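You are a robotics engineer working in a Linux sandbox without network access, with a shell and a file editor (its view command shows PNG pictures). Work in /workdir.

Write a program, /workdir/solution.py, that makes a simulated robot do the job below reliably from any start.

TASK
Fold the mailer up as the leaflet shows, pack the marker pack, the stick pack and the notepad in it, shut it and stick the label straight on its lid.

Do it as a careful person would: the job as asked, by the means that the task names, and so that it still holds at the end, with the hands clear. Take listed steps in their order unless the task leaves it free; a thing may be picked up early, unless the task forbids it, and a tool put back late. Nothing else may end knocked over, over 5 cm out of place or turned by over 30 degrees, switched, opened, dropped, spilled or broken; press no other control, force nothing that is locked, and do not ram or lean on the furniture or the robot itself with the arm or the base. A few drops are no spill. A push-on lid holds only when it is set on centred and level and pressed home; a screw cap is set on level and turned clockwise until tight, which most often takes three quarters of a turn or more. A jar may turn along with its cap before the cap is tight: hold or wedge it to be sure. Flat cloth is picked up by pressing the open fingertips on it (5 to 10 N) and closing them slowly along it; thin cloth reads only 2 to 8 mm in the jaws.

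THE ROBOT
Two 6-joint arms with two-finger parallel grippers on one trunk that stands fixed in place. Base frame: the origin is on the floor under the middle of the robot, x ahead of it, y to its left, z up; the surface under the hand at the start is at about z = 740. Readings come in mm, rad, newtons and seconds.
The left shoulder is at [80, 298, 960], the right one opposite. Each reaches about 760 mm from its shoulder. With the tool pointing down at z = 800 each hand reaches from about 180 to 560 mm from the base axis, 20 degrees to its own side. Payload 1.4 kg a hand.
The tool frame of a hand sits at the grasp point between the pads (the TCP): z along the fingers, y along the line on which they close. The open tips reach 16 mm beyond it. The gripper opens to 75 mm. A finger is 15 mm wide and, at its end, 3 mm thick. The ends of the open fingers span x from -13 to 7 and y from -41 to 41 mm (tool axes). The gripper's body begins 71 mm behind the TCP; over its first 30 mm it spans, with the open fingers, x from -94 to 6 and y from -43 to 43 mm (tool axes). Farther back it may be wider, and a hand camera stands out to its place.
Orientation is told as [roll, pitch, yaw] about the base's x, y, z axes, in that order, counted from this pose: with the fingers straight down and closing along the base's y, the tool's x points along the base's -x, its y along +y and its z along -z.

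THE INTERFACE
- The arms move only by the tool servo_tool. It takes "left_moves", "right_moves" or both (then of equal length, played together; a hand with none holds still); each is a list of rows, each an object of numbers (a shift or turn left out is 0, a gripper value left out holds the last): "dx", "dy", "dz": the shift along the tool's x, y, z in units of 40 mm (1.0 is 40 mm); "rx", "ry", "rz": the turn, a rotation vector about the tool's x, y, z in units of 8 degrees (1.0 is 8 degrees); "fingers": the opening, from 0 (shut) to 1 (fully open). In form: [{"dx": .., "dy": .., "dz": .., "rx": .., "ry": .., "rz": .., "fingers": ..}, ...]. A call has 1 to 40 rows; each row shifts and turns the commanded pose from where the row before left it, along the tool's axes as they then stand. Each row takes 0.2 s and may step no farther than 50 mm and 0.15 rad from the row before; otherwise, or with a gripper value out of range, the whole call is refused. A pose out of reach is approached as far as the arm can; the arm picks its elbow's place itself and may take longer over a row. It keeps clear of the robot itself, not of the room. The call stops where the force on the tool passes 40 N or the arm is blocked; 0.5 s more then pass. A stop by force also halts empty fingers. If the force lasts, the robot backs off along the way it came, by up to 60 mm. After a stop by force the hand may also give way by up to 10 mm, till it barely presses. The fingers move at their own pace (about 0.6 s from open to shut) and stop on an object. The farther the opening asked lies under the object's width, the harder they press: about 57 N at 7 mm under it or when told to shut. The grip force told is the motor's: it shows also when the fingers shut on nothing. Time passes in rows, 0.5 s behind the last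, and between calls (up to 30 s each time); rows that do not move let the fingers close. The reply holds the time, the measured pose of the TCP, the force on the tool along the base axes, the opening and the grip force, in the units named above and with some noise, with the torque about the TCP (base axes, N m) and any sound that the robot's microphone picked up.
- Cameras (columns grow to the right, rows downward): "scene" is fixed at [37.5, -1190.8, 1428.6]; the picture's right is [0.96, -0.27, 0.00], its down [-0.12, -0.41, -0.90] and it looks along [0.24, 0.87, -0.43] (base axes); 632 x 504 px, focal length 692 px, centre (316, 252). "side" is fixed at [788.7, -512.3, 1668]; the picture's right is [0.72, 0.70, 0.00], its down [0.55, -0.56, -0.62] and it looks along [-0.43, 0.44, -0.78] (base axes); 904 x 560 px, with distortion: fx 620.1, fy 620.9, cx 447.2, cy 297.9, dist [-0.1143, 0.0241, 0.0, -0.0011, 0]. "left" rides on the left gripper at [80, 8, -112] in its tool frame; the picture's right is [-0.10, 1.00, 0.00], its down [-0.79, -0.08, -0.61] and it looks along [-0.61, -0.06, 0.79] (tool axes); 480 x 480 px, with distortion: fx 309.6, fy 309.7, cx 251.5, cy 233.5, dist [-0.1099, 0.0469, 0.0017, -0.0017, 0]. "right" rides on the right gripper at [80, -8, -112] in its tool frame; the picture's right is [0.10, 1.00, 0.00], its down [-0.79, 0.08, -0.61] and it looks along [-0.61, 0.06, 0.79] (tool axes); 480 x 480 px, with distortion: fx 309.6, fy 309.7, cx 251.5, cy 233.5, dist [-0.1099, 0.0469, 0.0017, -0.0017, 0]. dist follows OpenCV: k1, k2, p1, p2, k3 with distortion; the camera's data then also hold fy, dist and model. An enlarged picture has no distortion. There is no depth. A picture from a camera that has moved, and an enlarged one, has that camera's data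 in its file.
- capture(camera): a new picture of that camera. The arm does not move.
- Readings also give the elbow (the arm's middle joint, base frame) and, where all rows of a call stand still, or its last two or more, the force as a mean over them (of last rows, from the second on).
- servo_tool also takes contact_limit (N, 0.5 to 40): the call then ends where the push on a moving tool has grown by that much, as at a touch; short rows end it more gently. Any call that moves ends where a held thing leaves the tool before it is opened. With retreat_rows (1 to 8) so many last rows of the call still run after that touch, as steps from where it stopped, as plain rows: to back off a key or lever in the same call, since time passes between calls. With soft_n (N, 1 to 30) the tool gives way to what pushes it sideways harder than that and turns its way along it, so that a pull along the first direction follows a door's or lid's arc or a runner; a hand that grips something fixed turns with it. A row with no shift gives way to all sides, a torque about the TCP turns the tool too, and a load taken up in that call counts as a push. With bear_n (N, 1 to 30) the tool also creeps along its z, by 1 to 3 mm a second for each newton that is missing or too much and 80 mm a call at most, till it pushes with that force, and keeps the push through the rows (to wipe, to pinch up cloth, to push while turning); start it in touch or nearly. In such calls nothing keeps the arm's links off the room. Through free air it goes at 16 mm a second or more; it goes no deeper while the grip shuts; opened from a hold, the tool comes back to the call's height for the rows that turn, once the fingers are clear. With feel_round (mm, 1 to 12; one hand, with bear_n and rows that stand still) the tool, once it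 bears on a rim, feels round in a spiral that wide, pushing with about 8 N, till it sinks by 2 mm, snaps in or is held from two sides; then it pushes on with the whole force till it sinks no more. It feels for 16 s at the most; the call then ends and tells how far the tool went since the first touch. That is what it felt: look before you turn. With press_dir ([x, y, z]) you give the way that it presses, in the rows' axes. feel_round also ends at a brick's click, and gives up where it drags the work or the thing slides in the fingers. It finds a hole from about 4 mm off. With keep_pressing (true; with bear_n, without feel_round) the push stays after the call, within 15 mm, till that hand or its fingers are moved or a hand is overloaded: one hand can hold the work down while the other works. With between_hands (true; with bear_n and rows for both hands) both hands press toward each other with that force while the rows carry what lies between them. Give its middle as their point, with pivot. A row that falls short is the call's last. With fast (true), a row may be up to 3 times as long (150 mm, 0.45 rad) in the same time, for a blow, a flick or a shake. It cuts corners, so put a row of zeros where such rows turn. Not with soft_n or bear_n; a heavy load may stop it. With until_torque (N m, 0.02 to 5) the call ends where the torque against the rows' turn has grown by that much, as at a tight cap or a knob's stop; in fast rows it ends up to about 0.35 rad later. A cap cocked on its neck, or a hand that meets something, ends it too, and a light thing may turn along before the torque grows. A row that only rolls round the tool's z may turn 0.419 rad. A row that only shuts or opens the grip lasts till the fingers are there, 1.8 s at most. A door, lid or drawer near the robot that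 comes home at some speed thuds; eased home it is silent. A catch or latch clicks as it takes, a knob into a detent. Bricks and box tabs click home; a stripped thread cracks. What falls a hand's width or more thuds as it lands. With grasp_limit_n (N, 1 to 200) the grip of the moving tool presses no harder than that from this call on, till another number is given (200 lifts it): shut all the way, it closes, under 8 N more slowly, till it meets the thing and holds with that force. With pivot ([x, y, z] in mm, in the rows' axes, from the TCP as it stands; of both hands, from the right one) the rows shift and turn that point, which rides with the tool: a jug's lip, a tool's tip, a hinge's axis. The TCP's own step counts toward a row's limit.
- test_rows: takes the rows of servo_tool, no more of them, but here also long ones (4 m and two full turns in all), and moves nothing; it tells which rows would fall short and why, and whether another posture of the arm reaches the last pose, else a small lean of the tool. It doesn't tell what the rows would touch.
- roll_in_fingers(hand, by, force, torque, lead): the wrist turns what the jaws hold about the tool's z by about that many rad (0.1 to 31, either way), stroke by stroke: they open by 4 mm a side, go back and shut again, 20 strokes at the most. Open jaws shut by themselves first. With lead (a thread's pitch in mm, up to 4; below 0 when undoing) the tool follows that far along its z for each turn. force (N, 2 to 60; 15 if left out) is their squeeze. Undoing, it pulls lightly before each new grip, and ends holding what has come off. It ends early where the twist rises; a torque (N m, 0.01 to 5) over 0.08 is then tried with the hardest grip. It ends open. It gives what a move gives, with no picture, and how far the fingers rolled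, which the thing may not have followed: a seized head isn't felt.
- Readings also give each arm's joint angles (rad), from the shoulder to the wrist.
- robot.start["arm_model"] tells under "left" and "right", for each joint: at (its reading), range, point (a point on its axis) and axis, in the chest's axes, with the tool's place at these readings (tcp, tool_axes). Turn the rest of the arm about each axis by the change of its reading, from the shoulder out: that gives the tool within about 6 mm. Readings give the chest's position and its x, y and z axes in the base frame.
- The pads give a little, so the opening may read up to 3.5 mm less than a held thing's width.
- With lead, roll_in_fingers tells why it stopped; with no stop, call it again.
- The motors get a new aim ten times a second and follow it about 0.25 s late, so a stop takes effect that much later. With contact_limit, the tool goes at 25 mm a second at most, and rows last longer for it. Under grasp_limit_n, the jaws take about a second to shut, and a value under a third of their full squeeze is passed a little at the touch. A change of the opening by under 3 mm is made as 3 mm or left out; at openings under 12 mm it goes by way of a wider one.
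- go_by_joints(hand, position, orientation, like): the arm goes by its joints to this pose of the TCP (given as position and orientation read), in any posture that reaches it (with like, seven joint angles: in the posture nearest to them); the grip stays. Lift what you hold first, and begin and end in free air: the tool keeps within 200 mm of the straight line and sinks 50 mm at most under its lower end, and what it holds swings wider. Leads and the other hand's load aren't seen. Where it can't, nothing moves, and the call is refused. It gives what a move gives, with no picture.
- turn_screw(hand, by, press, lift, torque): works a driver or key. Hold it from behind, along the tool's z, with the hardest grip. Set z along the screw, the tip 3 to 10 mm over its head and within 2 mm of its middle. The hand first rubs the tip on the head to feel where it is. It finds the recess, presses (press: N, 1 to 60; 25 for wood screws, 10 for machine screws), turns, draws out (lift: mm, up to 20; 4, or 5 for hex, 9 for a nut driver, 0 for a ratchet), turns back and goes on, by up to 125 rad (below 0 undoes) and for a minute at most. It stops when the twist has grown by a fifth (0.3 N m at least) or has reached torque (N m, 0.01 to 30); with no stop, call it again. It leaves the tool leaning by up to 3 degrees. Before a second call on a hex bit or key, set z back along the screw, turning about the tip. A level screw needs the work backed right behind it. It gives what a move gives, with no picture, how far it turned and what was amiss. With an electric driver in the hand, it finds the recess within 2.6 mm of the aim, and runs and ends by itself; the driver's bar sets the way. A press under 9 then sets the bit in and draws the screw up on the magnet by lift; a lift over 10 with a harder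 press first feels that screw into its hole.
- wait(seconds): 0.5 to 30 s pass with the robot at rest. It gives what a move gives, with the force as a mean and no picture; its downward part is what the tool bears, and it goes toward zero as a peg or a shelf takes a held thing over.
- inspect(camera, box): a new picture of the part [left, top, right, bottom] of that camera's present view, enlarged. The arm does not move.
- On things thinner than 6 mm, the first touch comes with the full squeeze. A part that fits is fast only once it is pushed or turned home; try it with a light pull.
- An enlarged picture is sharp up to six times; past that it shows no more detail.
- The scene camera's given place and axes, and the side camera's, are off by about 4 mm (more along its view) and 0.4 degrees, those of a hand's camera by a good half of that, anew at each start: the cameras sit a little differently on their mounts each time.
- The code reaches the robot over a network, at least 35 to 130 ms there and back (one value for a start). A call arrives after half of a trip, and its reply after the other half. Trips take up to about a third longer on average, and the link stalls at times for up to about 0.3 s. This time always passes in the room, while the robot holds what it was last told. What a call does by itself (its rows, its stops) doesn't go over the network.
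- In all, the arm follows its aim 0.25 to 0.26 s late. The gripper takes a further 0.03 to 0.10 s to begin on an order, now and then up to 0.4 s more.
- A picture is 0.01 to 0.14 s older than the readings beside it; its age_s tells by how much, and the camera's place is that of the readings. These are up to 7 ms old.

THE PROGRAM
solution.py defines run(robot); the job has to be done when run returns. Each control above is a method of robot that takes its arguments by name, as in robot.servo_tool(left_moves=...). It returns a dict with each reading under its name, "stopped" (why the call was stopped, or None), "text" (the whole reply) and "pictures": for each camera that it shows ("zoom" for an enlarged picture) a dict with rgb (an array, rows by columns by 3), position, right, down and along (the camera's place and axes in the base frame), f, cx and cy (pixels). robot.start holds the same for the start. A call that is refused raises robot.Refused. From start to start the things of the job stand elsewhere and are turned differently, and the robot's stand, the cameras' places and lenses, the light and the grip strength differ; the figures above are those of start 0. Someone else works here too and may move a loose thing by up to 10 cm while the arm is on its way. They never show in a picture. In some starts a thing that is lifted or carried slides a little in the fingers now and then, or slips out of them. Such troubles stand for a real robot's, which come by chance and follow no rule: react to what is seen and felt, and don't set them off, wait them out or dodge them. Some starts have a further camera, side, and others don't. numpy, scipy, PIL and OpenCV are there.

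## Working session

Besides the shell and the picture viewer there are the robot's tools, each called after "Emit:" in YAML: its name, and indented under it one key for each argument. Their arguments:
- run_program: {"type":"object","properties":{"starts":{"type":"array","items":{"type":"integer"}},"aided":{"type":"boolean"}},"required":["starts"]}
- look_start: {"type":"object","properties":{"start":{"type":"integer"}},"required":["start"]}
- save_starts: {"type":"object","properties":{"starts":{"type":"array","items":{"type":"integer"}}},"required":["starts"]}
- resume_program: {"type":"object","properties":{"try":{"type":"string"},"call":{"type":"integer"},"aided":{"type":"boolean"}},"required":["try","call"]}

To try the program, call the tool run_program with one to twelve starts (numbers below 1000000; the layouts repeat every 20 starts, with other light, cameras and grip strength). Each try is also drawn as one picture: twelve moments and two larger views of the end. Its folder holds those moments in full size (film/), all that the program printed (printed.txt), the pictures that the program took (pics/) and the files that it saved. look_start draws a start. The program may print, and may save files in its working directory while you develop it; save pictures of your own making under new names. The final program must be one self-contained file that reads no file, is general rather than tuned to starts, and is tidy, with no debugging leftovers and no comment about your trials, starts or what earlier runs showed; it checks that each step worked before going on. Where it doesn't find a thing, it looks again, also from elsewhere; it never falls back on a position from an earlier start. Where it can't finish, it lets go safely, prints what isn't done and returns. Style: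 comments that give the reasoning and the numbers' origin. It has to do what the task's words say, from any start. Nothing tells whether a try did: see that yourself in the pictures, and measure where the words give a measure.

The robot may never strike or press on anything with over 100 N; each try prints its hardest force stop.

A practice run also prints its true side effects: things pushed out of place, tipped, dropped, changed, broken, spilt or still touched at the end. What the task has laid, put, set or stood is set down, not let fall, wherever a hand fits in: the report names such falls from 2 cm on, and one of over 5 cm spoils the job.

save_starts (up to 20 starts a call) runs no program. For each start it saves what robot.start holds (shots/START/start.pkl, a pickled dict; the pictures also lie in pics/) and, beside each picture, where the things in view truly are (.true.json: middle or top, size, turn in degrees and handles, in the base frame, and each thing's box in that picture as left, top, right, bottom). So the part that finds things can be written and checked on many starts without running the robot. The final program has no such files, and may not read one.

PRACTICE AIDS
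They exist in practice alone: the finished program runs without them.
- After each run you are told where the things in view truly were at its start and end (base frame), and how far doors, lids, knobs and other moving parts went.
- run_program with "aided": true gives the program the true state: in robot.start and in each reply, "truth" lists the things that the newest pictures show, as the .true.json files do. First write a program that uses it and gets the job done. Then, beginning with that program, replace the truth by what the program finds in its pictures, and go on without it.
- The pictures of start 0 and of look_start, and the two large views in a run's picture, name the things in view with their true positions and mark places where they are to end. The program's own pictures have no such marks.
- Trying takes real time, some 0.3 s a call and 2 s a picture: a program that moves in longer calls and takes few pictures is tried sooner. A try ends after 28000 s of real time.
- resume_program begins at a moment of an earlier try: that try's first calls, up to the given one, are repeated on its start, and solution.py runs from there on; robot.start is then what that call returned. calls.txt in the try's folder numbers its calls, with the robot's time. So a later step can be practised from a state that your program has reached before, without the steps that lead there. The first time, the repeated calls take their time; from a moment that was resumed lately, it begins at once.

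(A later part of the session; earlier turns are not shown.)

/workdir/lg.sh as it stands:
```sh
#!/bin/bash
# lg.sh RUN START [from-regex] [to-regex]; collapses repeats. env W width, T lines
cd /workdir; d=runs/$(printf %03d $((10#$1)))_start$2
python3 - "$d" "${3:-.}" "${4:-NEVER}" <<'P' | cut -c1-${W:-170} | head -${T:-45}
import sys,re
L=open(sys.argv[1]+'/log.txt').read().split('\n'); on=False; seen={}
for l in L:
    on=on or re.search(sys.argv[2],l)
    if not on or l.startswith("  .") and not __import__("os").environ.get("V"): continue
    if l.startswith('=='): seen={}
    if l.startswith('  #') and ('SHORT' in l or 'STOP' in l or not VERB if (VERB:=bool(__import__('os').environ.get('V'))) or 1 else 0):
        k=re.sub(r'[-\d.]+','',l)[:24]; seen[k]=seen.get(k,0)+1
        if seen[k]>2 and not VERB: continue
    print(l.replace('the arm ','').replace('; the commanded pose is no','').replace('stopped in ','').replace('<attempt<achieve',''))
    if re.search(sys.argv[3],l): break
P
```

```bash
cd /workdir && grep -n "def \|^class " src/d_find.py src/d_eye.py src/c_room.py | cut -c1-140; sed -n '/^class Eyes/,$p' src/d_find.py | sed -n '/def take/,/def survey/p' | head -150
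```

```text
src/d_find.py:21:def evidence(views, kind, points):
src/d_find.py:27:def snug(thing, kind, views, **steps):
src/d_find.py:33:    def worth(change):
src/d_find.py:41:def find_block(views, kind, size, lift=0.0, within=True):
src/d_find.py:48:def stamp(outlines, yaw, cell, half):
src/d_find.py:57:def search(scores, cell, outlines, ring, yaws):
src/d_find.py:71:def find_in_tray(box, view, name, lift):
src/d_find.py:85:def cover(box, views):
src/d_find.py:91:def scan(box, name, views, edges):
src/d_find.py:105:def locate(boxes, loose, views):
src/d_find.py:108:    def slid(box):
src/d_find.py:112:    def scanned(box):
src/d_find.py:118:    def fitted(box, reaches, inner):
src/d_find.py:133:def guesses(box, views):
src/d_find.py:139:class Eyes:
src/d_find.py:140:    def __init__(self, rig, room):
src/d_find.py:145:    def view(self, name, picture, q=None):
src/d_find.py:153:    def take(self, name, target=None, radius=0):
src/d_find.py:170:    def take_from(self, side, aim):
src/d_find.py:175:    def aloft(self, side, x, y, heading, slope):
src/d_find.py:181:    def find_blank(self):
src/d_find.py:193:    def lock(self, view, reaches):
src/d_find.py:202:    def calibration_aims(self, side, count):
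src/d_find.py:218:    def calibrate(self):
src/d_find.py:230:    def balance(self, views):
src/d_find.py:243:    def adjust(self, views):
src/d_find.py:248:            def overlap(offsets):
src/d_find.py:263:    def raster(self, swing=0):
src/d_find.py:272:    def find_label(self, views, within=True):
src/d_find.py:283:    def map_table(self, views):
src/d_find.py:298:    def on_table(self):
src/d_find.py:301:    def survey(self):
src/d_find.py:319:    def find_pack(self, name, side, from_here=False):
src/d_find.py:325:    def seek_pack(self, name, side, from_here=False):
src/d_find.py:331:        def here():
src/d_find.py:335:        def above():
src/d_find.py:345:    def in_tray(self, name, lift):
src/d_find.py:353:    def telling_aim(self, side, box, loose, known):
src/d_find.py:371:    def views_of_box(self, loose):
src/d_find.py:382:    def track(self, expected):
src/d_eye.py:9:def looks_like(kind, rgb):
src/d_eye.py:26:def camera_pose(picture):
src/d_eye.py:31:def view_aim(target, heading, slope, distance, roll=0.0, gap=0.0):
src/d_eye.py:39:def rim(outline):
src/d_eye.py:55:class Solid:
src/d_eye.py:58:    def __init__(self, thing):
src/d_eye.py:63:    def place(self, index, local):
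src/d_eye.py:66:    def hits(self, eye, points):
src/d_eye.py:79:    def edges(self, eye):
src/d_eye.py:98:class Camera:
src/d_eye.py:99:    def __init__(self, picture, arm):
src/d_eye.py:108:class View:
src/d_eye.py:113:    def __init__(self, camera, picture, q, spheres):
src/d_eye.py:121:    def pose(self):
src/d_eye.py:131:    def project(self, points):
src/d_eye.py:142:    def cover(self, spheres):
src/d_eye.py:157:    def layers(self):
src/d_eye.py:164:    def free(self, pixels):
src/d_eye.py:167:    def colours(self, points):
src/d_eye.py:173:    def votes(self, kind, points):
src/d_eye.py:178:    def overlap(self, kind, hulls):
src/d_eye.py:192:    def match(self, solid, reach, inner=False):
src/d_eye.py:219:def fit(thing, loose, views, errors, reaches, inner=False):
src/c_room.py:11:def tool_axes(closing, pointing):
src/c_room.py:17:def leaning(toward, degrees):
src/c_room.py:22:def on_map(values, points):
src/c_room.py:27:class Room:
src/c_room.py:30:    def __init__(self, rig):
src/c_room.py:39:    def without(self, *names):
src/c_room.py:47:    def gap(self, spheres, boxes):
src/c_room.py:57:    def gaps(self, side, aims, boxes, other, touching):
src/c_room.py:72:    def clearance(self, side, aims, boxes=(), other=None, touching=45, floor=-np.inf):
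src/c_room.py:81:    def best(self, side, plans, boxes=(), other=None, enough=np.inf, **options):
src/c_room.py:92:    def park(self, side, gap=None):
src/c_room.py:96:    def make_way(self, side, aims, margin):
src/c_room.py:103:    def way(self, side, goal, margin):
src/c_room.py:134:    def travel(self, side, goal, margin=14, apart=20, **options):
    def take(self, name, target=None, radius=0):
        """A new picture; that of a fixed camera is enlarged to show so many mm around a target."""
        camera, robot = self.cameras[name], self.rig.robot
        if camera.arm:
            picture = robot.capture(camera=name)['pictures'][name]
            position, axes = camera_pose(picture)
            rot = axes @ camera.seat[1].T
            return self.view(name, picture, camera.arm.chain.solve(position - rot @ camera.seat[0], rot, camera.arm.q)[0])
        if target is not None:
            size = vec(*camera.first['rgb'].shape[1::-1])
            half = radius * camera.first['f'] / np.linalg.norm(target - camera.seat[0]) * size / size[0]
            middle = self.view(name, camera.first).project(target)
            box = np.r_[np.maximum(middle - half, 0), np.minimum(middle + half, size)].astype(int)
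            if (box[2:] - box[:2]).min() > 40:
                return self.view(name, robot.inspect(camera=name, box=box.tolist())['pictures']['zoom'])
        return self.view(name, robot.capture(camera=name)['pictures'][name])

    def take_from(self, side, aim):
        self.room.travel(side, aim.but(gap=self.rig.arms[side].aim.gap), margin=25)
        self.rig.wait(1)        # an arm still moves when its call returns, and a picture is older than its readings
        return self.take(side)

    def aloft(self, side, x, y, heading, slope):
        """The aim from which a hand sees a place on its side of the table from as far as it can."""
        sign = 1 if side == 'left' else -1
        aims = [[view_aim(vec(x, sign * y, TABLE), sign * heading, slope, distance)] for distance in range(540, 280, -20)]
        return self.room.best(side, aims, [self.room.box], enough=25, touching=0)[0][0]

    def find_blank(self):
        """Looks over the table with all cameras, in the middle and then farther to the sides."""
        views = []
        for y, heading in ((60, -25), (330, 0)):
            for side in OTHER:
                self.room.travel(side, self.aloft(side, 430, y, heading, 52))
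            views += [self.take(name) for name in self.cameras]
            agreement, cell, yaw = search(evidence(views, 'card', MAP), CELL, BLANK, 40, range(0, 360, 4))
            if agreement > 0.5:
                return Mailer(*MAP[cell][:2], wrap(yaw))
        raise Unfinished('the mailer is not in sight')

    def lock(self, view, reaches):
        """Moves a view onto the blank's outline and tells if that worked. From low down, much of the
        outline is the card's dark cut edge, so half of it has to do."""
        box, camera = self.room.box, view.camera
        view.play[:] = 0
        fit(box, {}, [view], [(view.play, 10 * PLAY) if camera.arm else (camera.error, 3 * FIXED_CAMERA_SPREAD)], reaches)
        hits = abs(view.match(Solid(box), 4)[3]) < 2
        return hits.sum() > max(60, 0.5 * len(hits))

    def calibration_aims(self, side, count):
        """Aims that show most of the blank, in postures that lie far apart."""
        arm, box, chance, found = self.rig.arms[side], self.room.box, np.random.default_rng(0), []
        outline = np.array([box.at(*corner) for corner in np.vstack(BLANK)])
        for _ in range(500):
            aim = view_aim(box.at(*chance.uniform((-80, 0), (80, 130))), *chance.uniform((-130, 35, 290, -35), (130, 88, 430, 35)))
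            if len(found) < 60 and aim.at[0] < 480 and self.room.clearance(side, [aim], [box], touching=0) > 50:
                q = arm.joints_for(aim)[0]
                view = self.view(side, self.cameras[side].first, q)
                if view.free(view.project(outline[None])).mean() > 0.6:
                    found.append((q, aim))
        chosen = found[:1]
        while len(chosen) < min(count, len(found)):
            chosen.append(max(found, key=lambda own: min(np.linalg.norm(own[0] - q) for q, _ in chosen)))
        return [aim for _, aim in sorted(chosen, key=lambda own: own[0][5])]

    def calibrate(self):
        """The flat blank is a known shape on a known plane: pictures of it from many postures tell
        how far the arms and the cameras are off. Tells whether the pictures agree."""
        room, views = self.room, []
        for side in OTHER:
            room.travel(side, room.park(side))
        views += [self.take(name, room.box.at(0, 80), 380) for name in self.cameras if name not in OTHER]
        for side in OTHER:
            views += [self.take_from(side, aim) for aim in self.calibration_aims(side, 11)]
            room.travel(side, room.park(side))
        return self.adjust(views)

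    def balance(self, views):
        """Takes each camera's colour cast from the table around the blank."""
        for camera in self.cameras.values():
            samples = [np.zeros((4, 0))]
            for view in views:
                if view.camera is camera:
                    rgb, free = view.colours(MAP[60:140:2, 60:260:2])
                    samples.append(rgb[:, free & looks_like('table', rgb)])
                    del view.layers
            red, green, blue, _ = np.hstack(samples)
            if len(red) > 200:
                camera.gains *= TABLE_COLOUR / np.median([red / green, green / green, blue / green], axis=1)

    def adjust(self, views):
        arms, room = self.rig.arms.values(), self.room
        self.balance(views)
        hulls = room.box.hulls()
        for arm in arms:        # most of an arm's error lies in its wrist
            def overlap(offsets):
                arm.error[3:6] = offsets
                return sum(view.overlap('card', hulls) for view in views if view.camera.arm is arm)
            arm.error[3:6] = climb(overlap, arm.error[3:6].copy(), np.radians([4, 4, 4]), 2)
        for reaches in ((30, 20, 12, 12, 8, 5, 4), (12, 8, 5, 4)):
            locked = [view for view in views if self.lock(view, reaches)]
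            moving = [view for view in locked if view.camera.arm]
            errors = [(arm.error, ARM_SPREAD) for arm in arms] + [(view.play, PLAY) for view in moving]
            errors += [(own.error, HAND_CAMERA_SPREAD if own.arm else FIXED_CAMERA_SPREAD) for own in self.cameras.values()]
            room.box = fit(room.box, dict(x=30, y=30, yaw=5), locked, errors, (12, 8, 5, 3, 3))
            for arm in arms:
                arm.correct()
        self.fixed = [name for name, own in self.cameras.items() for view in locked if view.camera is own and not own.arm]
        return len(moving) > 0.7 * len(views) and np.mean([(view.play / PLAY) ** 2 for view in moving]) < 2

    def raster(self, swing=0):
        """Steep views of the whole table: at a slant its top and the packs' turn white with glare."""
        views = []
        for side in OTHER:
            for x, y, heading, slope in ((320, 500, 25, 66), (560, 520, 15, 54), (560, 260, 0, 56), (320, 240, -10, 68), (600, 40, -25, 50)):
                views.append(self.take_from(side, self.aloft(side, x, y, heading + swing, slope)))
            self.room.travel(side, self.room.park(side))
        return views

    def find_label(self, views, within=True):
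        """The label and, on the side where the picture is dark, the feeder that it juts out from."""
        label = find_block(views, 'label', LABEL, FEEDER[2], within)
        if label:
            ways = [label, label.moved({'yaw': 180})]
            feeders = [Block(*own.at(0, FEEDER_BEHIND)[:2], own.yaw, FEEDER) for own in ways]
            best = np.argmax([sum(view.overlap('feeder', feeder.hulls()) for view in views) for feeder in feeders])
            self.label = ways[best]
            self.room.things['feeder'] = Block(*self.label.at(0, 28.5)[:2], self.label.yaw, (120, 142, 77))
        return label

    def map_table(self, views):
        """The table's near edge shows as a row of the map in which, in one view or another, no cell
        is green. Clutter is whatever no view shows as table and is too big to be a line or a stain."""
        room = self.room
        votes = np.array([np.maximum(view.votes('table', MAP), view.votes('card', MAP)) for view in views])
        for thing in room.things.values():
            votes[:, thing.flat_gap(MAP) < thing.size[2] + 8] = 0
        middle = (abs(MAP[0, :, 1]) < 450)
        bare = (votes.min(0) < 0)[:, middle].sum(1) / np.maximum((evidence(views, 'card', MAP) < 0)[:, middle].sum(1), 1)
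        room.edge = max([x for x, share in zip(MAP[:, 0, 0], bare) if share > 0.7 and x < room.box.x], default=150) + CELL
        clutter = (votes.max(0) < 1) & (votes.min(0) < 0) & (MAP[..., 0] > room.edge + 100)
        room.clutter = CELL * ndimage.distance_transform_edt(~ndimage.binary_opening(clutter, np.ones((8, 8))))
        green = (votes.max(0) > 0) | np.any([thing.flat_gap(MAP) < 30 for thing in room.things.values()], 0)
        room.green = CELL * ndimage.distance_transform_edt(ndimage.binary_closing(green, np.ones((5, 5))) & (MAP[..., 0] > room.edge))

    def on_table(self):
        return (MAP[..., 0] > self.room.edge) & (self.room.things['feeder'].flat_gap(MAP) > 5)

    def survey(self):
```

```bash
cd /workdir && V=1 T=400 W=150 ./lg.sh 119 142 "#865 pinch" "NEVER" | grep -E " (shut|press|steady|reopen|look)" | head -48
```

```text
 #877 look4 [430,3,-76] e(-2,-2)-0.3 sh0.86 
  .#880 press l(-99,-29,66) e(1,1,1) F(-2,-2,5) o0    > at=(433,0,-77,0)
  .#881 press l(-106,-30,61) e(-6,0,-7) F(2,2,11) o0    > 
  .#882 press l(-105,-31,60) e(-5,-1,-5) F(-4,-2,23) o0    > 
 #887 look3 [433,0,-77] e(-2,-2)-0.0 sh0.80 lid=-4-1
  .#889 shut r(21,81,203) e(1,-3,-2) F(0,-5,0) o46    > lid=-5
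  .#890 shut r(19,87,193) e(-1,5,6) F(1,-5,4) o46    > lid=-8
  .#891 shut r(18,72,191) e(-2,35,27) F(8,3,14) o46    > lid=-4 flap=54
 #898 look3 [433,-2,-77] e(-2,-1)-0.3 sh0.86 lid=6+1 flap=54-0
  .#902 press l(-99,-31,66) e(1,-1,1) F(-2,0,6) o0    > at=(433,-4,-76,0)
  .#903 press l(-104,-31,63) e(-4,-1,-5) F(1,1,12) o0    > top-=87
  .#904 press l(-103,-32,62) e(-3,-2,-3) F(-1,-2,23) o0    > 
 #909 look3 [433,-4,-76] e(-2,-1)-0.4 sh0.89 lid=6+1
  .#911 shut r(22,50,203) e(2,-4,-3) F(1,-5,-2) o46    > lid=3
  .#912 shut r(18,58,194) e(-2,2,5) F(1,-4,6) o46    > lid=2 flap=59
  .#913 shut r(17,62,190) e(-3,33,29) F(8,2,15) o46    > lid=-1
 #920 look3 [433,-5,-77] e(-2,-1)+0.5 sh0.83 lid=6+1 flap=54+2
  .#924 press l(-98,-30,66) e(2,0,1) F(-2,1,5) o0    > at=(436,-9,-77,0)
  .#925 press l(-104,-30,62) e(-4,0,-6) F(1,1,12) o0    > 
  .#926 press l(-103,-31,61) e(-3,-1,-5) F(-3,-2,22) o0    > 
 #931 look3 [436,-9,-77] e(-2,-2)+0.4 sh0.91 lid=6+1
  .#933 shut r(20,49,203) e(0,-4,-3) F(-1,-2,0) o46    > 
  .#934 shut r(19,59,194) e(-1,4,6) F(1,-4,5) o46    > lid=2 flap=56
  .#935 shut r(17,62,190) e(-3,34,30) F(7,-2,13) o46    > lid=-2
 #942 look3 [436,-10,-77] e(-2,-2)+0.1 sh0.85 lid=6+1 flap=56-0
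  .#946 press l(-99,-29,66) e(1,1,1) F(-1,-1,6) o0    > at=(438,-14,-77,0)
  .#947 press l(-103,-29,63) e(-3,1,-5) F(2,0,10) o0    > 
  .#948 press l(-103,-30,61) e(-3,0,-4) F(-3,-2,22) o0    > 
 #953 look3 [438,-14,-77] e(-2,-2)+0.5 sh0.89 lid=6+1
  .#955 shut r(19,49,203) e(-1,-4,-3) F(1,-5,-1) o46    > 
  .#956 shut r(18,60,194) e(-2,5,5) F(1,-4,6) o46    > lid=1 flap=61
  .#957 shut r(16,62,190) e(-4,34,30) F(7,1,16) o46    > at=(438,-14,-76,0) lid=-2
 #964 look3 [438,-15,-77] e(-2,-1)+0.3 sh0.78 lid=6+1 flap=55-1
!! Broke off: could not shut the lid
 #976 look4 [435,-15,-75] e(-1,-2)-0.1 sh0.88 lid=6+1 flap=55-1 wing+=94-0 wing-=94+1
  .#979 press l(-99,-32,68) e(1,-2,3) F(-1,0,5) o0    > at=(436,-18,-75,0) inner-=93
  .#980 press l(-102,-33,64) e(-2,-3,-4) F(0,0,11) o0    > 
  .#981 press l(-102,-34,62) e(-2,-4,-3) F(-5,-1,24) o0    > 
 #986 look3 [436,-18,-75] e(-2,-1)-0.1 sh0.90 lid=6+1
  .#988 shut r(20,50,204) e(0,-3,-2) F(0,-1,1) o46    > 
  .#989 shut r(18,59,194) e(-2,4,6) F(1,-4,4) o46    > lid=1 flap=59
  .#990 shut r(17,62,190) e(-3,33,30) F(5,1,15) o46    > lid=-2
 #997 look3 [436,-20,-76] e(-2,-1)+0.4 sh0.84 lid=6+2 flap=54+1
  .#1001 press l(-99,-31,66) e(1,-1,1) F(-3,-1,6) o0    > at=(439,-23,-76,0)
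  .#1002 press l(-103,-32,62) e(-3,-2,-6) F(1,1,13) o0    > top-=86
  .#1003 press l(-102,-32,61) e(-2,-2,-5) F(-3,-2,23) o0    > 
 #1008 look3 [439,-23,-76] e(-2,-1)+0.1 sh0.90 lid=6+1
  .#1010 shut r(21,50,204) e(1,-2,-1) F(0,-3,0) o46    > lid=3
```

```bash
cd /workdir && sed -n '85,132p;353,400p' src/d_find.py; cat src/k_main.py; sed -n '92,146p' src/c_room.py
```

```text
def cover(box, views):
    """The area in square mm on which the mailer agrees with the views, less that on which it doesn't."""
    hulls, middle = box.hulls(), box.at(0, 0)
    return sum(view.overlap('card', hulls) * (2 * np.linalg.norm(middle - view.pose()[0]) / view.lens[0]) ** 2 for view in views)


def scan(box, name, views, edges):
    """Tries one crease at all angles; one that carries other panels stops at square. A strip of 6 mm that is
    covered counts as much as an edge that is met, and edges are met by chance half of the time. What was
    expected decides a tie."""
    carries = any(parent == name for parent, *_ in PANELS.values())
    angles = np.arange(-35, 92 if carries else 140, 5 if not edges else 1 if carries else 2.5)
    boxes = [box.but({name: angle}) for angle in angles]
    worth = np.array([cover(own, views) / 6 for own in boxes]) - abs(angles - box.folds[name]) / 3
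    for i in np.flatnonzero(edges & (worth > worth.max() - 200)):
        solid = Solid(boxes[i])
        worth[i] += 5 * sum(((abs(view.match(solid, 2, True)[3]) < 2) - 0.6).sum() for view in views)
    return boxes[worth.argmax()]


def locate(boxes, loose, views):
    """The mailer as the views show it, from the best of these guesses: first by the area that it covers,
    then by its edges. Gives it with the share of its outline that the views bear out."""
    def slid(box):
        moved = lambda change: box.moved(dict(zip(POSE, change)))
        return moved(climb(lambda change: cover(moved(change), views), np.zeros(3), (8, 8, 3), 1))

    def scanned(box):
        box = slid(box)
        for name in wide:
            box = scan(box, name, views, False)
        return slid(box)

    def fitted(box, reaches, inner):
        spreads = dict(x=10, y=10, yaw=4) | {name: 1.5 for name, angle in box.folds.items() if angle % 90} | dict.fromkeys(loose, 1.5 if inner else 10)
        return fit(box, spreads, views, [(view.play, PLAY if view.camera.arm else FIXED_PLAY) for view in views], reaches, inner)

    wide = [name for name in loose if not name.startswith('top')]       # the top strip is too narrow to scan
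    for view in views:
        view.play[:] = 0
    box = fitted(max(map(scanned, boxes), key=lambda box: cover(box, views) + 600 * (box.folds == boxes[0].folds)), (12, 8, 5, 4), False)
    for name in wide:
        box = scan(box, name, views, True)
    box = fitted(box, (3, 3, 3), True)
    hits = np.concatenate([abs(view.match(Solid(box), 3)[3]) < 2 for view in views])
    return box, hits.sum() / (len(hits) + 10)


    def telling_aim(self, side, box, loose, known):
        """The aim from which a hand's camera adds the most to what is known of the loose values (a
        normal matrix), and what will then be known."""
        arm, hulls, sign = self.rig.arms[side], dict(zip(PANELS, box.hulls())), 1 if side == 'left' else -1
        target = np.vstack([hulls[name] for name in ['base', *loose] if name in hulls]).mean(0)
        solid, nudged = Solid(box), [Solid(box.moved({name: 0.01 * spread})) for name, spread in loose.items()]
        other, best = self.rig.arms[OTHER[side]].sweep(), (np.inf, None, known)
        for heading, slope in itertools.product((-95, -60, -25, 15), (30, 48, 70)):
            aim = view_aim(target, sign * heading, slope, 350)
            if self.room.clearance(side, [aim], [box], other, 0) > 20:
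                view = self.view(side, self.cameras[side].first, arm.joints_for(aim)[0])
                index, local, way, clear = solid.edges(view.pose()[0])
                points = solid.place(index, local)
                rates = np.array([((own.place(index, local) - points) * way).sum(1) / 0.01 for own in nudged])
                normal = known + rates * view.free(view.project(points[None]))[0] * np.where(clear, 0.05, 0.015) @ rates.T
                best = min(best, (np.trace(np.linalg.inv(normal)), aim, normal), key=lambda own: own[0])
        return best[1:]

    def views_of_box(self, loose):
        box, views = self.room.box, []
        spreads = dict(x=15, y=15, yaw=6) | dict.fromkeys(loose, 20)
        known = np.eye(len(spreads))
        for side in OTHER:
            if side not in self.room.holding:
                aim, known = self.telling_aim(side, box, spreads, known)
                if aim:
                    views.append(self.take_from(side, aim))
        return views + [self.take(name, box.at(0, 60, 30), 330) for name in self.fixed]

    def track(self, expected):
        """Measures the mailer's place and these folds. Where the pictures do not bear that out, all is
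        in doubt: someone may have moved it, or a fold may have sprung. Where more pictures give
        no better fit, the light is to blame, and less will do."""
        room, loose = self.room, list(expected)
        boxes = [room.box.but(expected)] + [room.box] * (len(loose) > 1)
        for enough in np.linspace(SURE, 0.5, 4):
            room.box = boxes[0]
            views = self.views_of_box(loose)
            box, share = locate(boxes, loose, views)
            if share < SURE:
                box, share = max((box, share), locate(guesses(box, views), loose, views), key=lambda own: own[1])
            moved, room.box = np.hypot(box.x - room.box.x, box.y - room.box.y), box
            if share >= enough and moved < 60:
                return
            boxes, loose = [box], loose if share >= SURE else [name for name, angle in box.folds.items() if angle % 90 or name in loose]
        raise Unfinished('the mailer is not where or how it should be')


# -------------------------------------------------------------- the whole job

def job(*team):
    """The steps in the leaflet's order. Each of them can be taken up again from where it broke off."""
    folder, packer, closer, shutter, labeller = (kind(*team) for kind in (Folder, Packer, Closer, Shutter, Labeller))
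    step = functools.partial
    return {
        'find the things': team[2].survey,
        'lay the blank out': packer.lay_out,
        'raise the front wall': folder.front_wall,
        **{f'turn the {side} front ear in': step(folder.front_ear, sign) for sign, side in HAND.items()},
        **{f'turn the {side} back ear in': step(folder.back_ear, sign) for sign, side in HAND.items()},
        **{f'lift the {side} side flap': step(folder.side_flap, sign) for sign, side in HAND.items()},
        'raise the back wall and roll the side walls in': folder.walls,
        **{f'pack the {name}': step(packer.pack, name) for name in PACKS},
        **{f'fold the {side} wing': step(closer.wing, sign) for sign, side in HAND.items()},
        'shut the lid': lambda: shutter.tuck_in(labeller.needs(shutter.best_place)),
        'lay the label on the lid': labeller.stick,
        'press the label down': labeller.smooth,
        'check the mailer': labeller.check}


def see_through(step, worker, tries=3):
    """Where a step breaks off, the hands let go, the mailer is measured anew, and the step is taken up again."""
    for failed in range(tries):
        try:
            if failed and worker.box:
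                worker.look({name: angle for name, angle in worker.box.folds.items() if angle % 90})
            step()
            return True
        except Exception as why:        # whatever it is, the hands have to let go safely
            print('Broke off:', why)
            worker.stand_clear()
    return False


def run(robot):
    rig = Rig(robot)
    room = Room(rig)
    team = rig, room, Eyes(rig, room)
    worker, steps = Worker(*team), job(*team)
    left = list(itertools.dropwhile(lambda name: see_through(steps[name], worker), steps))
    worker.stand_clear()
    print('Not done: ' + '; '.join(left) if left else 'The mailer is folded, packed, shut and labelled.')
    def park(self, side, gap=None):
        """A place out to the hand's own side, above all that stands on the table."""
        return Aim((290, 330 if side == 'left' else -330, TABLE + 190), DOWN, self.rig.arms[side].aim.gap if gap is None else gap)

    def make_way(self, side, aims, margin):
        """Parks the other hand, unless it holds the mailer, if it is near these aims."""
        other = OTHER[side]
        if (other not in self.holding and np.linalg.norm(self.rig.arms[other].aim.at - self.park(other).at) > 10
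                and arms_gap(self.rig.arms[side].sweep(aims), self.rig.arms[other].sweep()) < margin):
            self.travel(other, self.park(other), apart=0)

    def way(self, side, goal, margin):
        """Aims through free air to a goal: straight, over the top or by way of the hand's own side,
        whichever comes first with that margin; else the best of these and some chance detours."""
        arm, chance = self.rig.arms[side], np.random.default_rng(0)
        start, park = arm.aim.but(push=0 * Z), self.park(side, goal.gap)
        up = lambda aim, height: aim.but(max(0, TABLE + height - aim.at[2]) * Z)
        front = lambda aim: aim.but(-60 * X + 30 * Z)
        near = lambda aim: aim.but(chance.normal(0, 45, 3) - chance.uniform(0, 90) * aim.rot[:, 2])
        ways = [[], [up(start, 90), up(goal, 90)], [up(start, 150), up(goal, 150)], [front(start), front(goal)],
                [park], [up(start, 130), park, up(goal, 130)], [front(start), park, front(goal)],
                [up(start, 270), up(goal, 270)], [park, up(goal, 270)], [up(start, 270), park]]
        ways += [[near(start), *[near(park)] * (i % 2), near(goal)] for i in range(40)]
        halfway = (arm.wanted + arm.joints_for(goal, arm.wanted)[0]) / 2
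        ways += [[arm.aim_at(chance.normal(halfway, np.radians([8, 12, 12, 20, 15, 25])), goal.gap)] for _ in range(50)]
        others, best = self.rig.arms[OTHER[side]].sweep(), (np.inf, None)
        ends = [(aim.at, gap - 2) for aim in (start, goal) for gap in self.gaps(side, [aim], [self.box], others, 0) if gap > -np.inf]
        for way in ways:
            if best[1] is None or arm.reaches(way):
                path, lack = [aim for a, b in zip([start] + way, way + [goal]) for aim in arm.between(a, b)], 0
                for aim, gap in zip(path, self.gaps(side, path, [self.box], others, 0)):
                    # Where an end is tight, the margin is due only as the hand gets away from there.
                    due = min([margin] + [own + max(0, np.linalg.norm(aim.at - at) - 30) / 4 for at, own in ends])
                    lack += np.clip(due - gap, 0, 100) ** 2
                    if lack >= best[0]:
                        break
                else:
                    best = lack, path
                if lack == 0:
                    break
        return best[1]

    def travel(self, side, goal, margin=14, apart=20, **options):
        """Takes a hand to a goal; if it is held up, once more with a wider margin. The other hand
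        makes way if it is not this far apart."""
        arm = self.rig.arms[side]
        arm.correct()
        for more in (0, 20):
            if apart:
                self.make_way(side, arm.between(arm.aim, goal), apart + 2 * more)
            if arm.unsure or np.linalg.norm(arm.here(arm.aim.finger).at - arm.aim.at) > 13:
                self.rig.pin(side)
            if self.rig.move({side: self.way(side, goal, margin + more)}, **options):
                return True
        return False
```

```bash
cd /workdir && for s in 174 158 157; do V=1 T=400 W=150 ./lg.sh 119 $s "== w\+" "== shut" | grep -E " (shut|look)" | tail -n +2 | head -13; echo; done
```

```text
 #749 look3 [430,36,-84] e(-2,1)-0.1 sh0.87 flap=65-0 lid=2+1
  .#751 shut r(18,66,209) e(-2,4,2) F(0,-2,3) o46    > lid=9 flap=74
  .#752 shut r(18,61,187) e(-2,-2,-1) F(2,-7,2) o46    > lid=7 flap=105
  .#753 shut r(16,39,165) e(-4,4,2) F(0,5,3) o47    > lid=13 flap=117
  .#756 shut r(17,41,153) e(-3,8,3) F(0,1,3) o50    > lid=14 flap=120
  .#757 shut r(16,42,138) e(-4,13,4) F(0,-4,3) o56    > lid=13 flap=123
  .#758 shut r(15,29,128) e(-5,13,5) F(-1,5,5) o56    > lid=27 flap=126
  .#759 shut r(16,17,120) e(-4,12,7) F(-1,2,6) o56    > at=(428,36,-84,0) lid=38 flap=125
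  .#760 shut r(16,8,111) e(-4,10,9) F(2,-2,8) o56    > lid=48
  .#761 shut r(14,9,103) e(-6,13,9) F(-1,0,6) o56    > at=(431,38,-84,0) lid=53 flap=129
 #777 look4 [421,32,-85] e(-2,1)+0.5 sh0.91 lid=91-0
== shut done, call 777, 2118s real, cpu 122, clock 1438

 #824 look3 [436,25,-75] e(0,3)-0.1 sh0.91 lid=-0-0
 #842 look3 [438,26,-74] e(2,2)-0.4 sh0.90 flap=65-0 lid=2+1
  .#844 shut r(19,66,209) e(-1,4,2) F(0,-5,1) o46    > lid=9 flap=73
  .#845 shut r(20,62,188) e(0,-1,-1) F(0,-6,2) o46    > lid=5 flap=107
  .#846 shut r(17,40,165) e(-3,5,3) F(0,6,4) o47    > lid=13 flap=118
  .#849 shut r(19,40,155) e(-1,7,4) F(1,-5,2) o50    > lid=14
  .#850 shut r(18,39,139) e(-2,9,6) F(0,-5,2) o56    > at=(437,26,-74,0) lid=16 flap=123
  .#851 shut r(18,29,130) e(-2,13,7) F(0,4,4) o56    > at=(434,24,-75,0) back=91 lid=23 flap=124
  .#852 shut r(18,16,122) e(-2,11,9) F(1,2,6) o56    > lid=36
  .#853 shut r(18,10,113) e(-2,11,12) F(1,-3,9) o56    > at=(435,25,-74,0) lid=46
  .#854 shut r(17,18,112) e(-3,22,18) F(2,-5,16) o57    > at=(438,26,-73,3)
  .#855 shut r(20,22,126) e(0,6,3) F(1,-5,2) o56    > at=(429,21,-74,0) lid=27 flap=126
  .#856 shut r(21,35,132) e(1,4,0) F(0,-7,0) o56    > at=(426,19,-73,0) lid=13

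 #871 look3 [428,20,-75] e(-3,0)-0.1 sh0.80 lid=-0-0
 #889 look3 [429,21,-75] e(-2,1)+0.4 sh0.82 flap=64+0 lid=2+1
  .#891 shut r(20,62,206) e(0,0,0) F(1,-3,1) o45    > lid=8 flap=80
  .#892 shut r(20,62,188) e(0,-2,0) F(2,-6,3) o46    > flap=106
  .#893 shut r(17,37,166) e(-3,3,3) F(1,5,4) o46    > lid=14 flap=115
  .#896 shut r(18,38,155) e(-2,6,4) F(0,-5,4) o49    > lid=16 flap=116 wing-=95
  .#897 shut r(16,34,136) e(-4,4,3) F(0,6,4) o57    > at=(428,20,-75,0) lid=22 flap=119
  .#898 shut r(17,20,127) e(-3,4,4) F(0,4,4) o56    > lid=36 flap=120
  .#899 shut r(18,7,115) e(-2,2,2) F(0,3,4) o56    > lid=50
  .#900 shut r(18,-2,101) e(-2,0,0) F(-1,1,2) o56    > lid=64 flap=118
  .#901 shut r(20,-9,89) e(0,-5,-5) F(-1,-2,5) o56    > at=(428,19,-75,0) lid=74 flap=105
 #917 look4 [425,17,-75] e(-3,0)-0.2 sh0.83 lid=92-3
== shut done, call 917, 2351s real, cpu 160, clock 1682
```

```bash
cd /workdir && sed -n 76,125p src/a_geo.py
```

```text
CARD = 3.0      # thickness; the creases turn about the middle of the card


def _both_halves(half):
    return half + [(-x, y) for x, y in half[::-1]]


def _panels():
    """The flat blank as measured in pictures from above: name -> (parent, point on the crease,
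    crease axis, outline). The origin is the middle of the base, y points to the lid, and a
    positive angle lifts a panel off the table. A trailing + or - tells the side in x."""
    panels = {
        'base': (None, None, None, _both_halves([(103.4, -64.5), (103.4, 64)])),
        'front': ('base', (0, -64.5), -X, _both_halves([(100.5, -64.5), (100.5, -128.8)])),
        'back': ('base', (0, 64), X, _both_halves([(100.5, 64), (100.5, 129)])),
        'lid': ('back', (0, 129), X, _both_halves([(92.5, 129), (92.5, 253.8)])),
        'flap': ('lid', (0, 253.8), X, _both_halves(
            [(87.7, 253.8), (87.7, 293), (84.3, 302.6), (77.4, 309.8), (68, 313.2)]))}
    ear = [(100.5, 67.2), (157, 67.2), (160.5, 71), (160.5, 111.5), (135, 125.2), (100.5, 127.5)]
    sides = {
        'front ear': ('front', ear[0][0], [(x, -y) for x, y in ear]),
        'back ear': ('back', ear[0][0], ear),
        'outer': ('base', 103.4, [(103.4, -65.6), (169, -65.6), (169, 65.6), (103.4, 65.6)]),
        'top': ('outer', 169, [(169, -62), (175.6, -62), (175.6, 62), (169, 62)]),
        'inner': ('top', 175.6, [(175.6, -62), (238.7, -59.5), (238.7, 59.5), (175.6, 62)]),
        'wing': ('lid', 92.5, [(92.5, 131), (103, 133.6), (117.2, 141.8), (131, 156.8),
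                               (140.5, 170.7), (148.4, 185), (148.3, 228), (92.5, 247.5)])}
    for sign, mark in ((1, '+'), (-1, '-')):
        for name, (parent, crease, outline) in sides.items():
            panels[name + mark] = (parent + mark if parent in sides else parent, (sign * crease, 0),
                                   -sign * Y, [(sign * x, y) for x, y in outline])
    return panels


PANELS = _panels()
BLANK = [panel[3] for panel in PANELS.values()]


def named(part, side):
    return part + ('+' if side > 0 else '-')


class Mailer:
    """Where the mailer stands and how far each crease is folded, in degrees."""

    worked = ()         # panels that the fingers are meant to touch

    def __init__(self, x, y, yaw, folds=None):
        self.x, self.y, self.yaw = x, y, yaw
        self.folds = dict.fromkeys(PANELS, 0.0) | (folds or {})
```

```bash
cd /workdir && for d in runs/119_*; do echo -n "${d:14} "; awk '/== notepad/{on=1} /== shut/{on=0} on' $d/log.txt | grep -v look | grep -oE "wing[-+]=[0-9]+|== w." | tr '\n' ' ' | sed 's/wing//g' | cut -c1-230; echo; done
```

```text
142 -=0 -=104 -=66 -=59 -=71 -=92 -=113 -=126 -=158 -=94 == w- +=1 +=104 +=66 +=59 +=69 +=87 +=109 +=125 +=159 +=94 == w+ 

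144 -=0 -=105 -=66 -=60 -=71 -=92 -=112 -=128 -=162 -=96 == w- +=104 +=66 +=59 +=70 +=88 +=110 +=127 +=159 +=94 == w+ 

150 -=0 -=103 -=65 -=59 -=66 -=88 -=110 -=124 -=159 -=94 == w- +=1 +=104 +=66 +=59 +=72 +=90 +=112 +=126 +=159 +=95 == w+ 

151 -=0 -=104 -=66 -=59 -=67 -=88 -=110 -=124 -=155 -=94 == w- +=1 +=104 +=66 +=59 +=71 +=89 +=111 +=125 +=160 +=95 == w+ 

152 -=0 -=104 -=65 -=59 -=67 -=87 -=110 -=125 -=159 -=94 == w- +=1 +=104 +=66 +=59 +=69 +=87 +=110 +=125 +=156 +=93 == w+ 

154 -=104 -=66 -=60 -=69 -=89 -=110 -=124 -=162 -=96 == w- +=1 +=105 +=67 +=60 +=70 +=90 +=112 +=126 +=160 +=91 == w+ -=95 +=90 

156 -=0 -=104 -=66 -=60 -=70 -=91 -=113 -=128 -=159 -=95 == w- +=1 +=104 +=66 +=59 +=69 +=90 +=111 +=127 +=159 +=90 == w+ 

157 -=105 -=66 -=60 -=71 -=94 -=114 -=125 -=162 -=96 == w- +=104 +=66 +=59 +=70 +=90 +=114 +=128 +=160 +=95 == w+ -=95 

158 -=0 -=104 -=66 -=59 -=65 -=87 -=110 -=126 -=162 -=96 == w- +=104 +=65 +=59 +=65 +=88 +=112 +=128 +=159 +=94 == w+ -=95 

159 -=0 -=104 -=65 -=59 -=66 -=90 -=110 -=125 -=159 -=94 == w- +=104 +=66 +=59 +=69 +=91 +=112 +=127 +=160 +=95 == w+ 

162 -=0 -=104 -=66 -=60 -=70 -=92 -=112 -=127 -=160 -=95 == w- +=104 +=65 +=59 +=70 +=91 +=112 +=127 +=160 +=95 == w+ 

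174 -=104 -=65 -=59 -=70 -=87 -=108 -=123 -=162 -=95 == w- +=1 +=104 +=66 +=60 +=71 +=91 +=115 +=129 +=162 +=96 == w+ 
```

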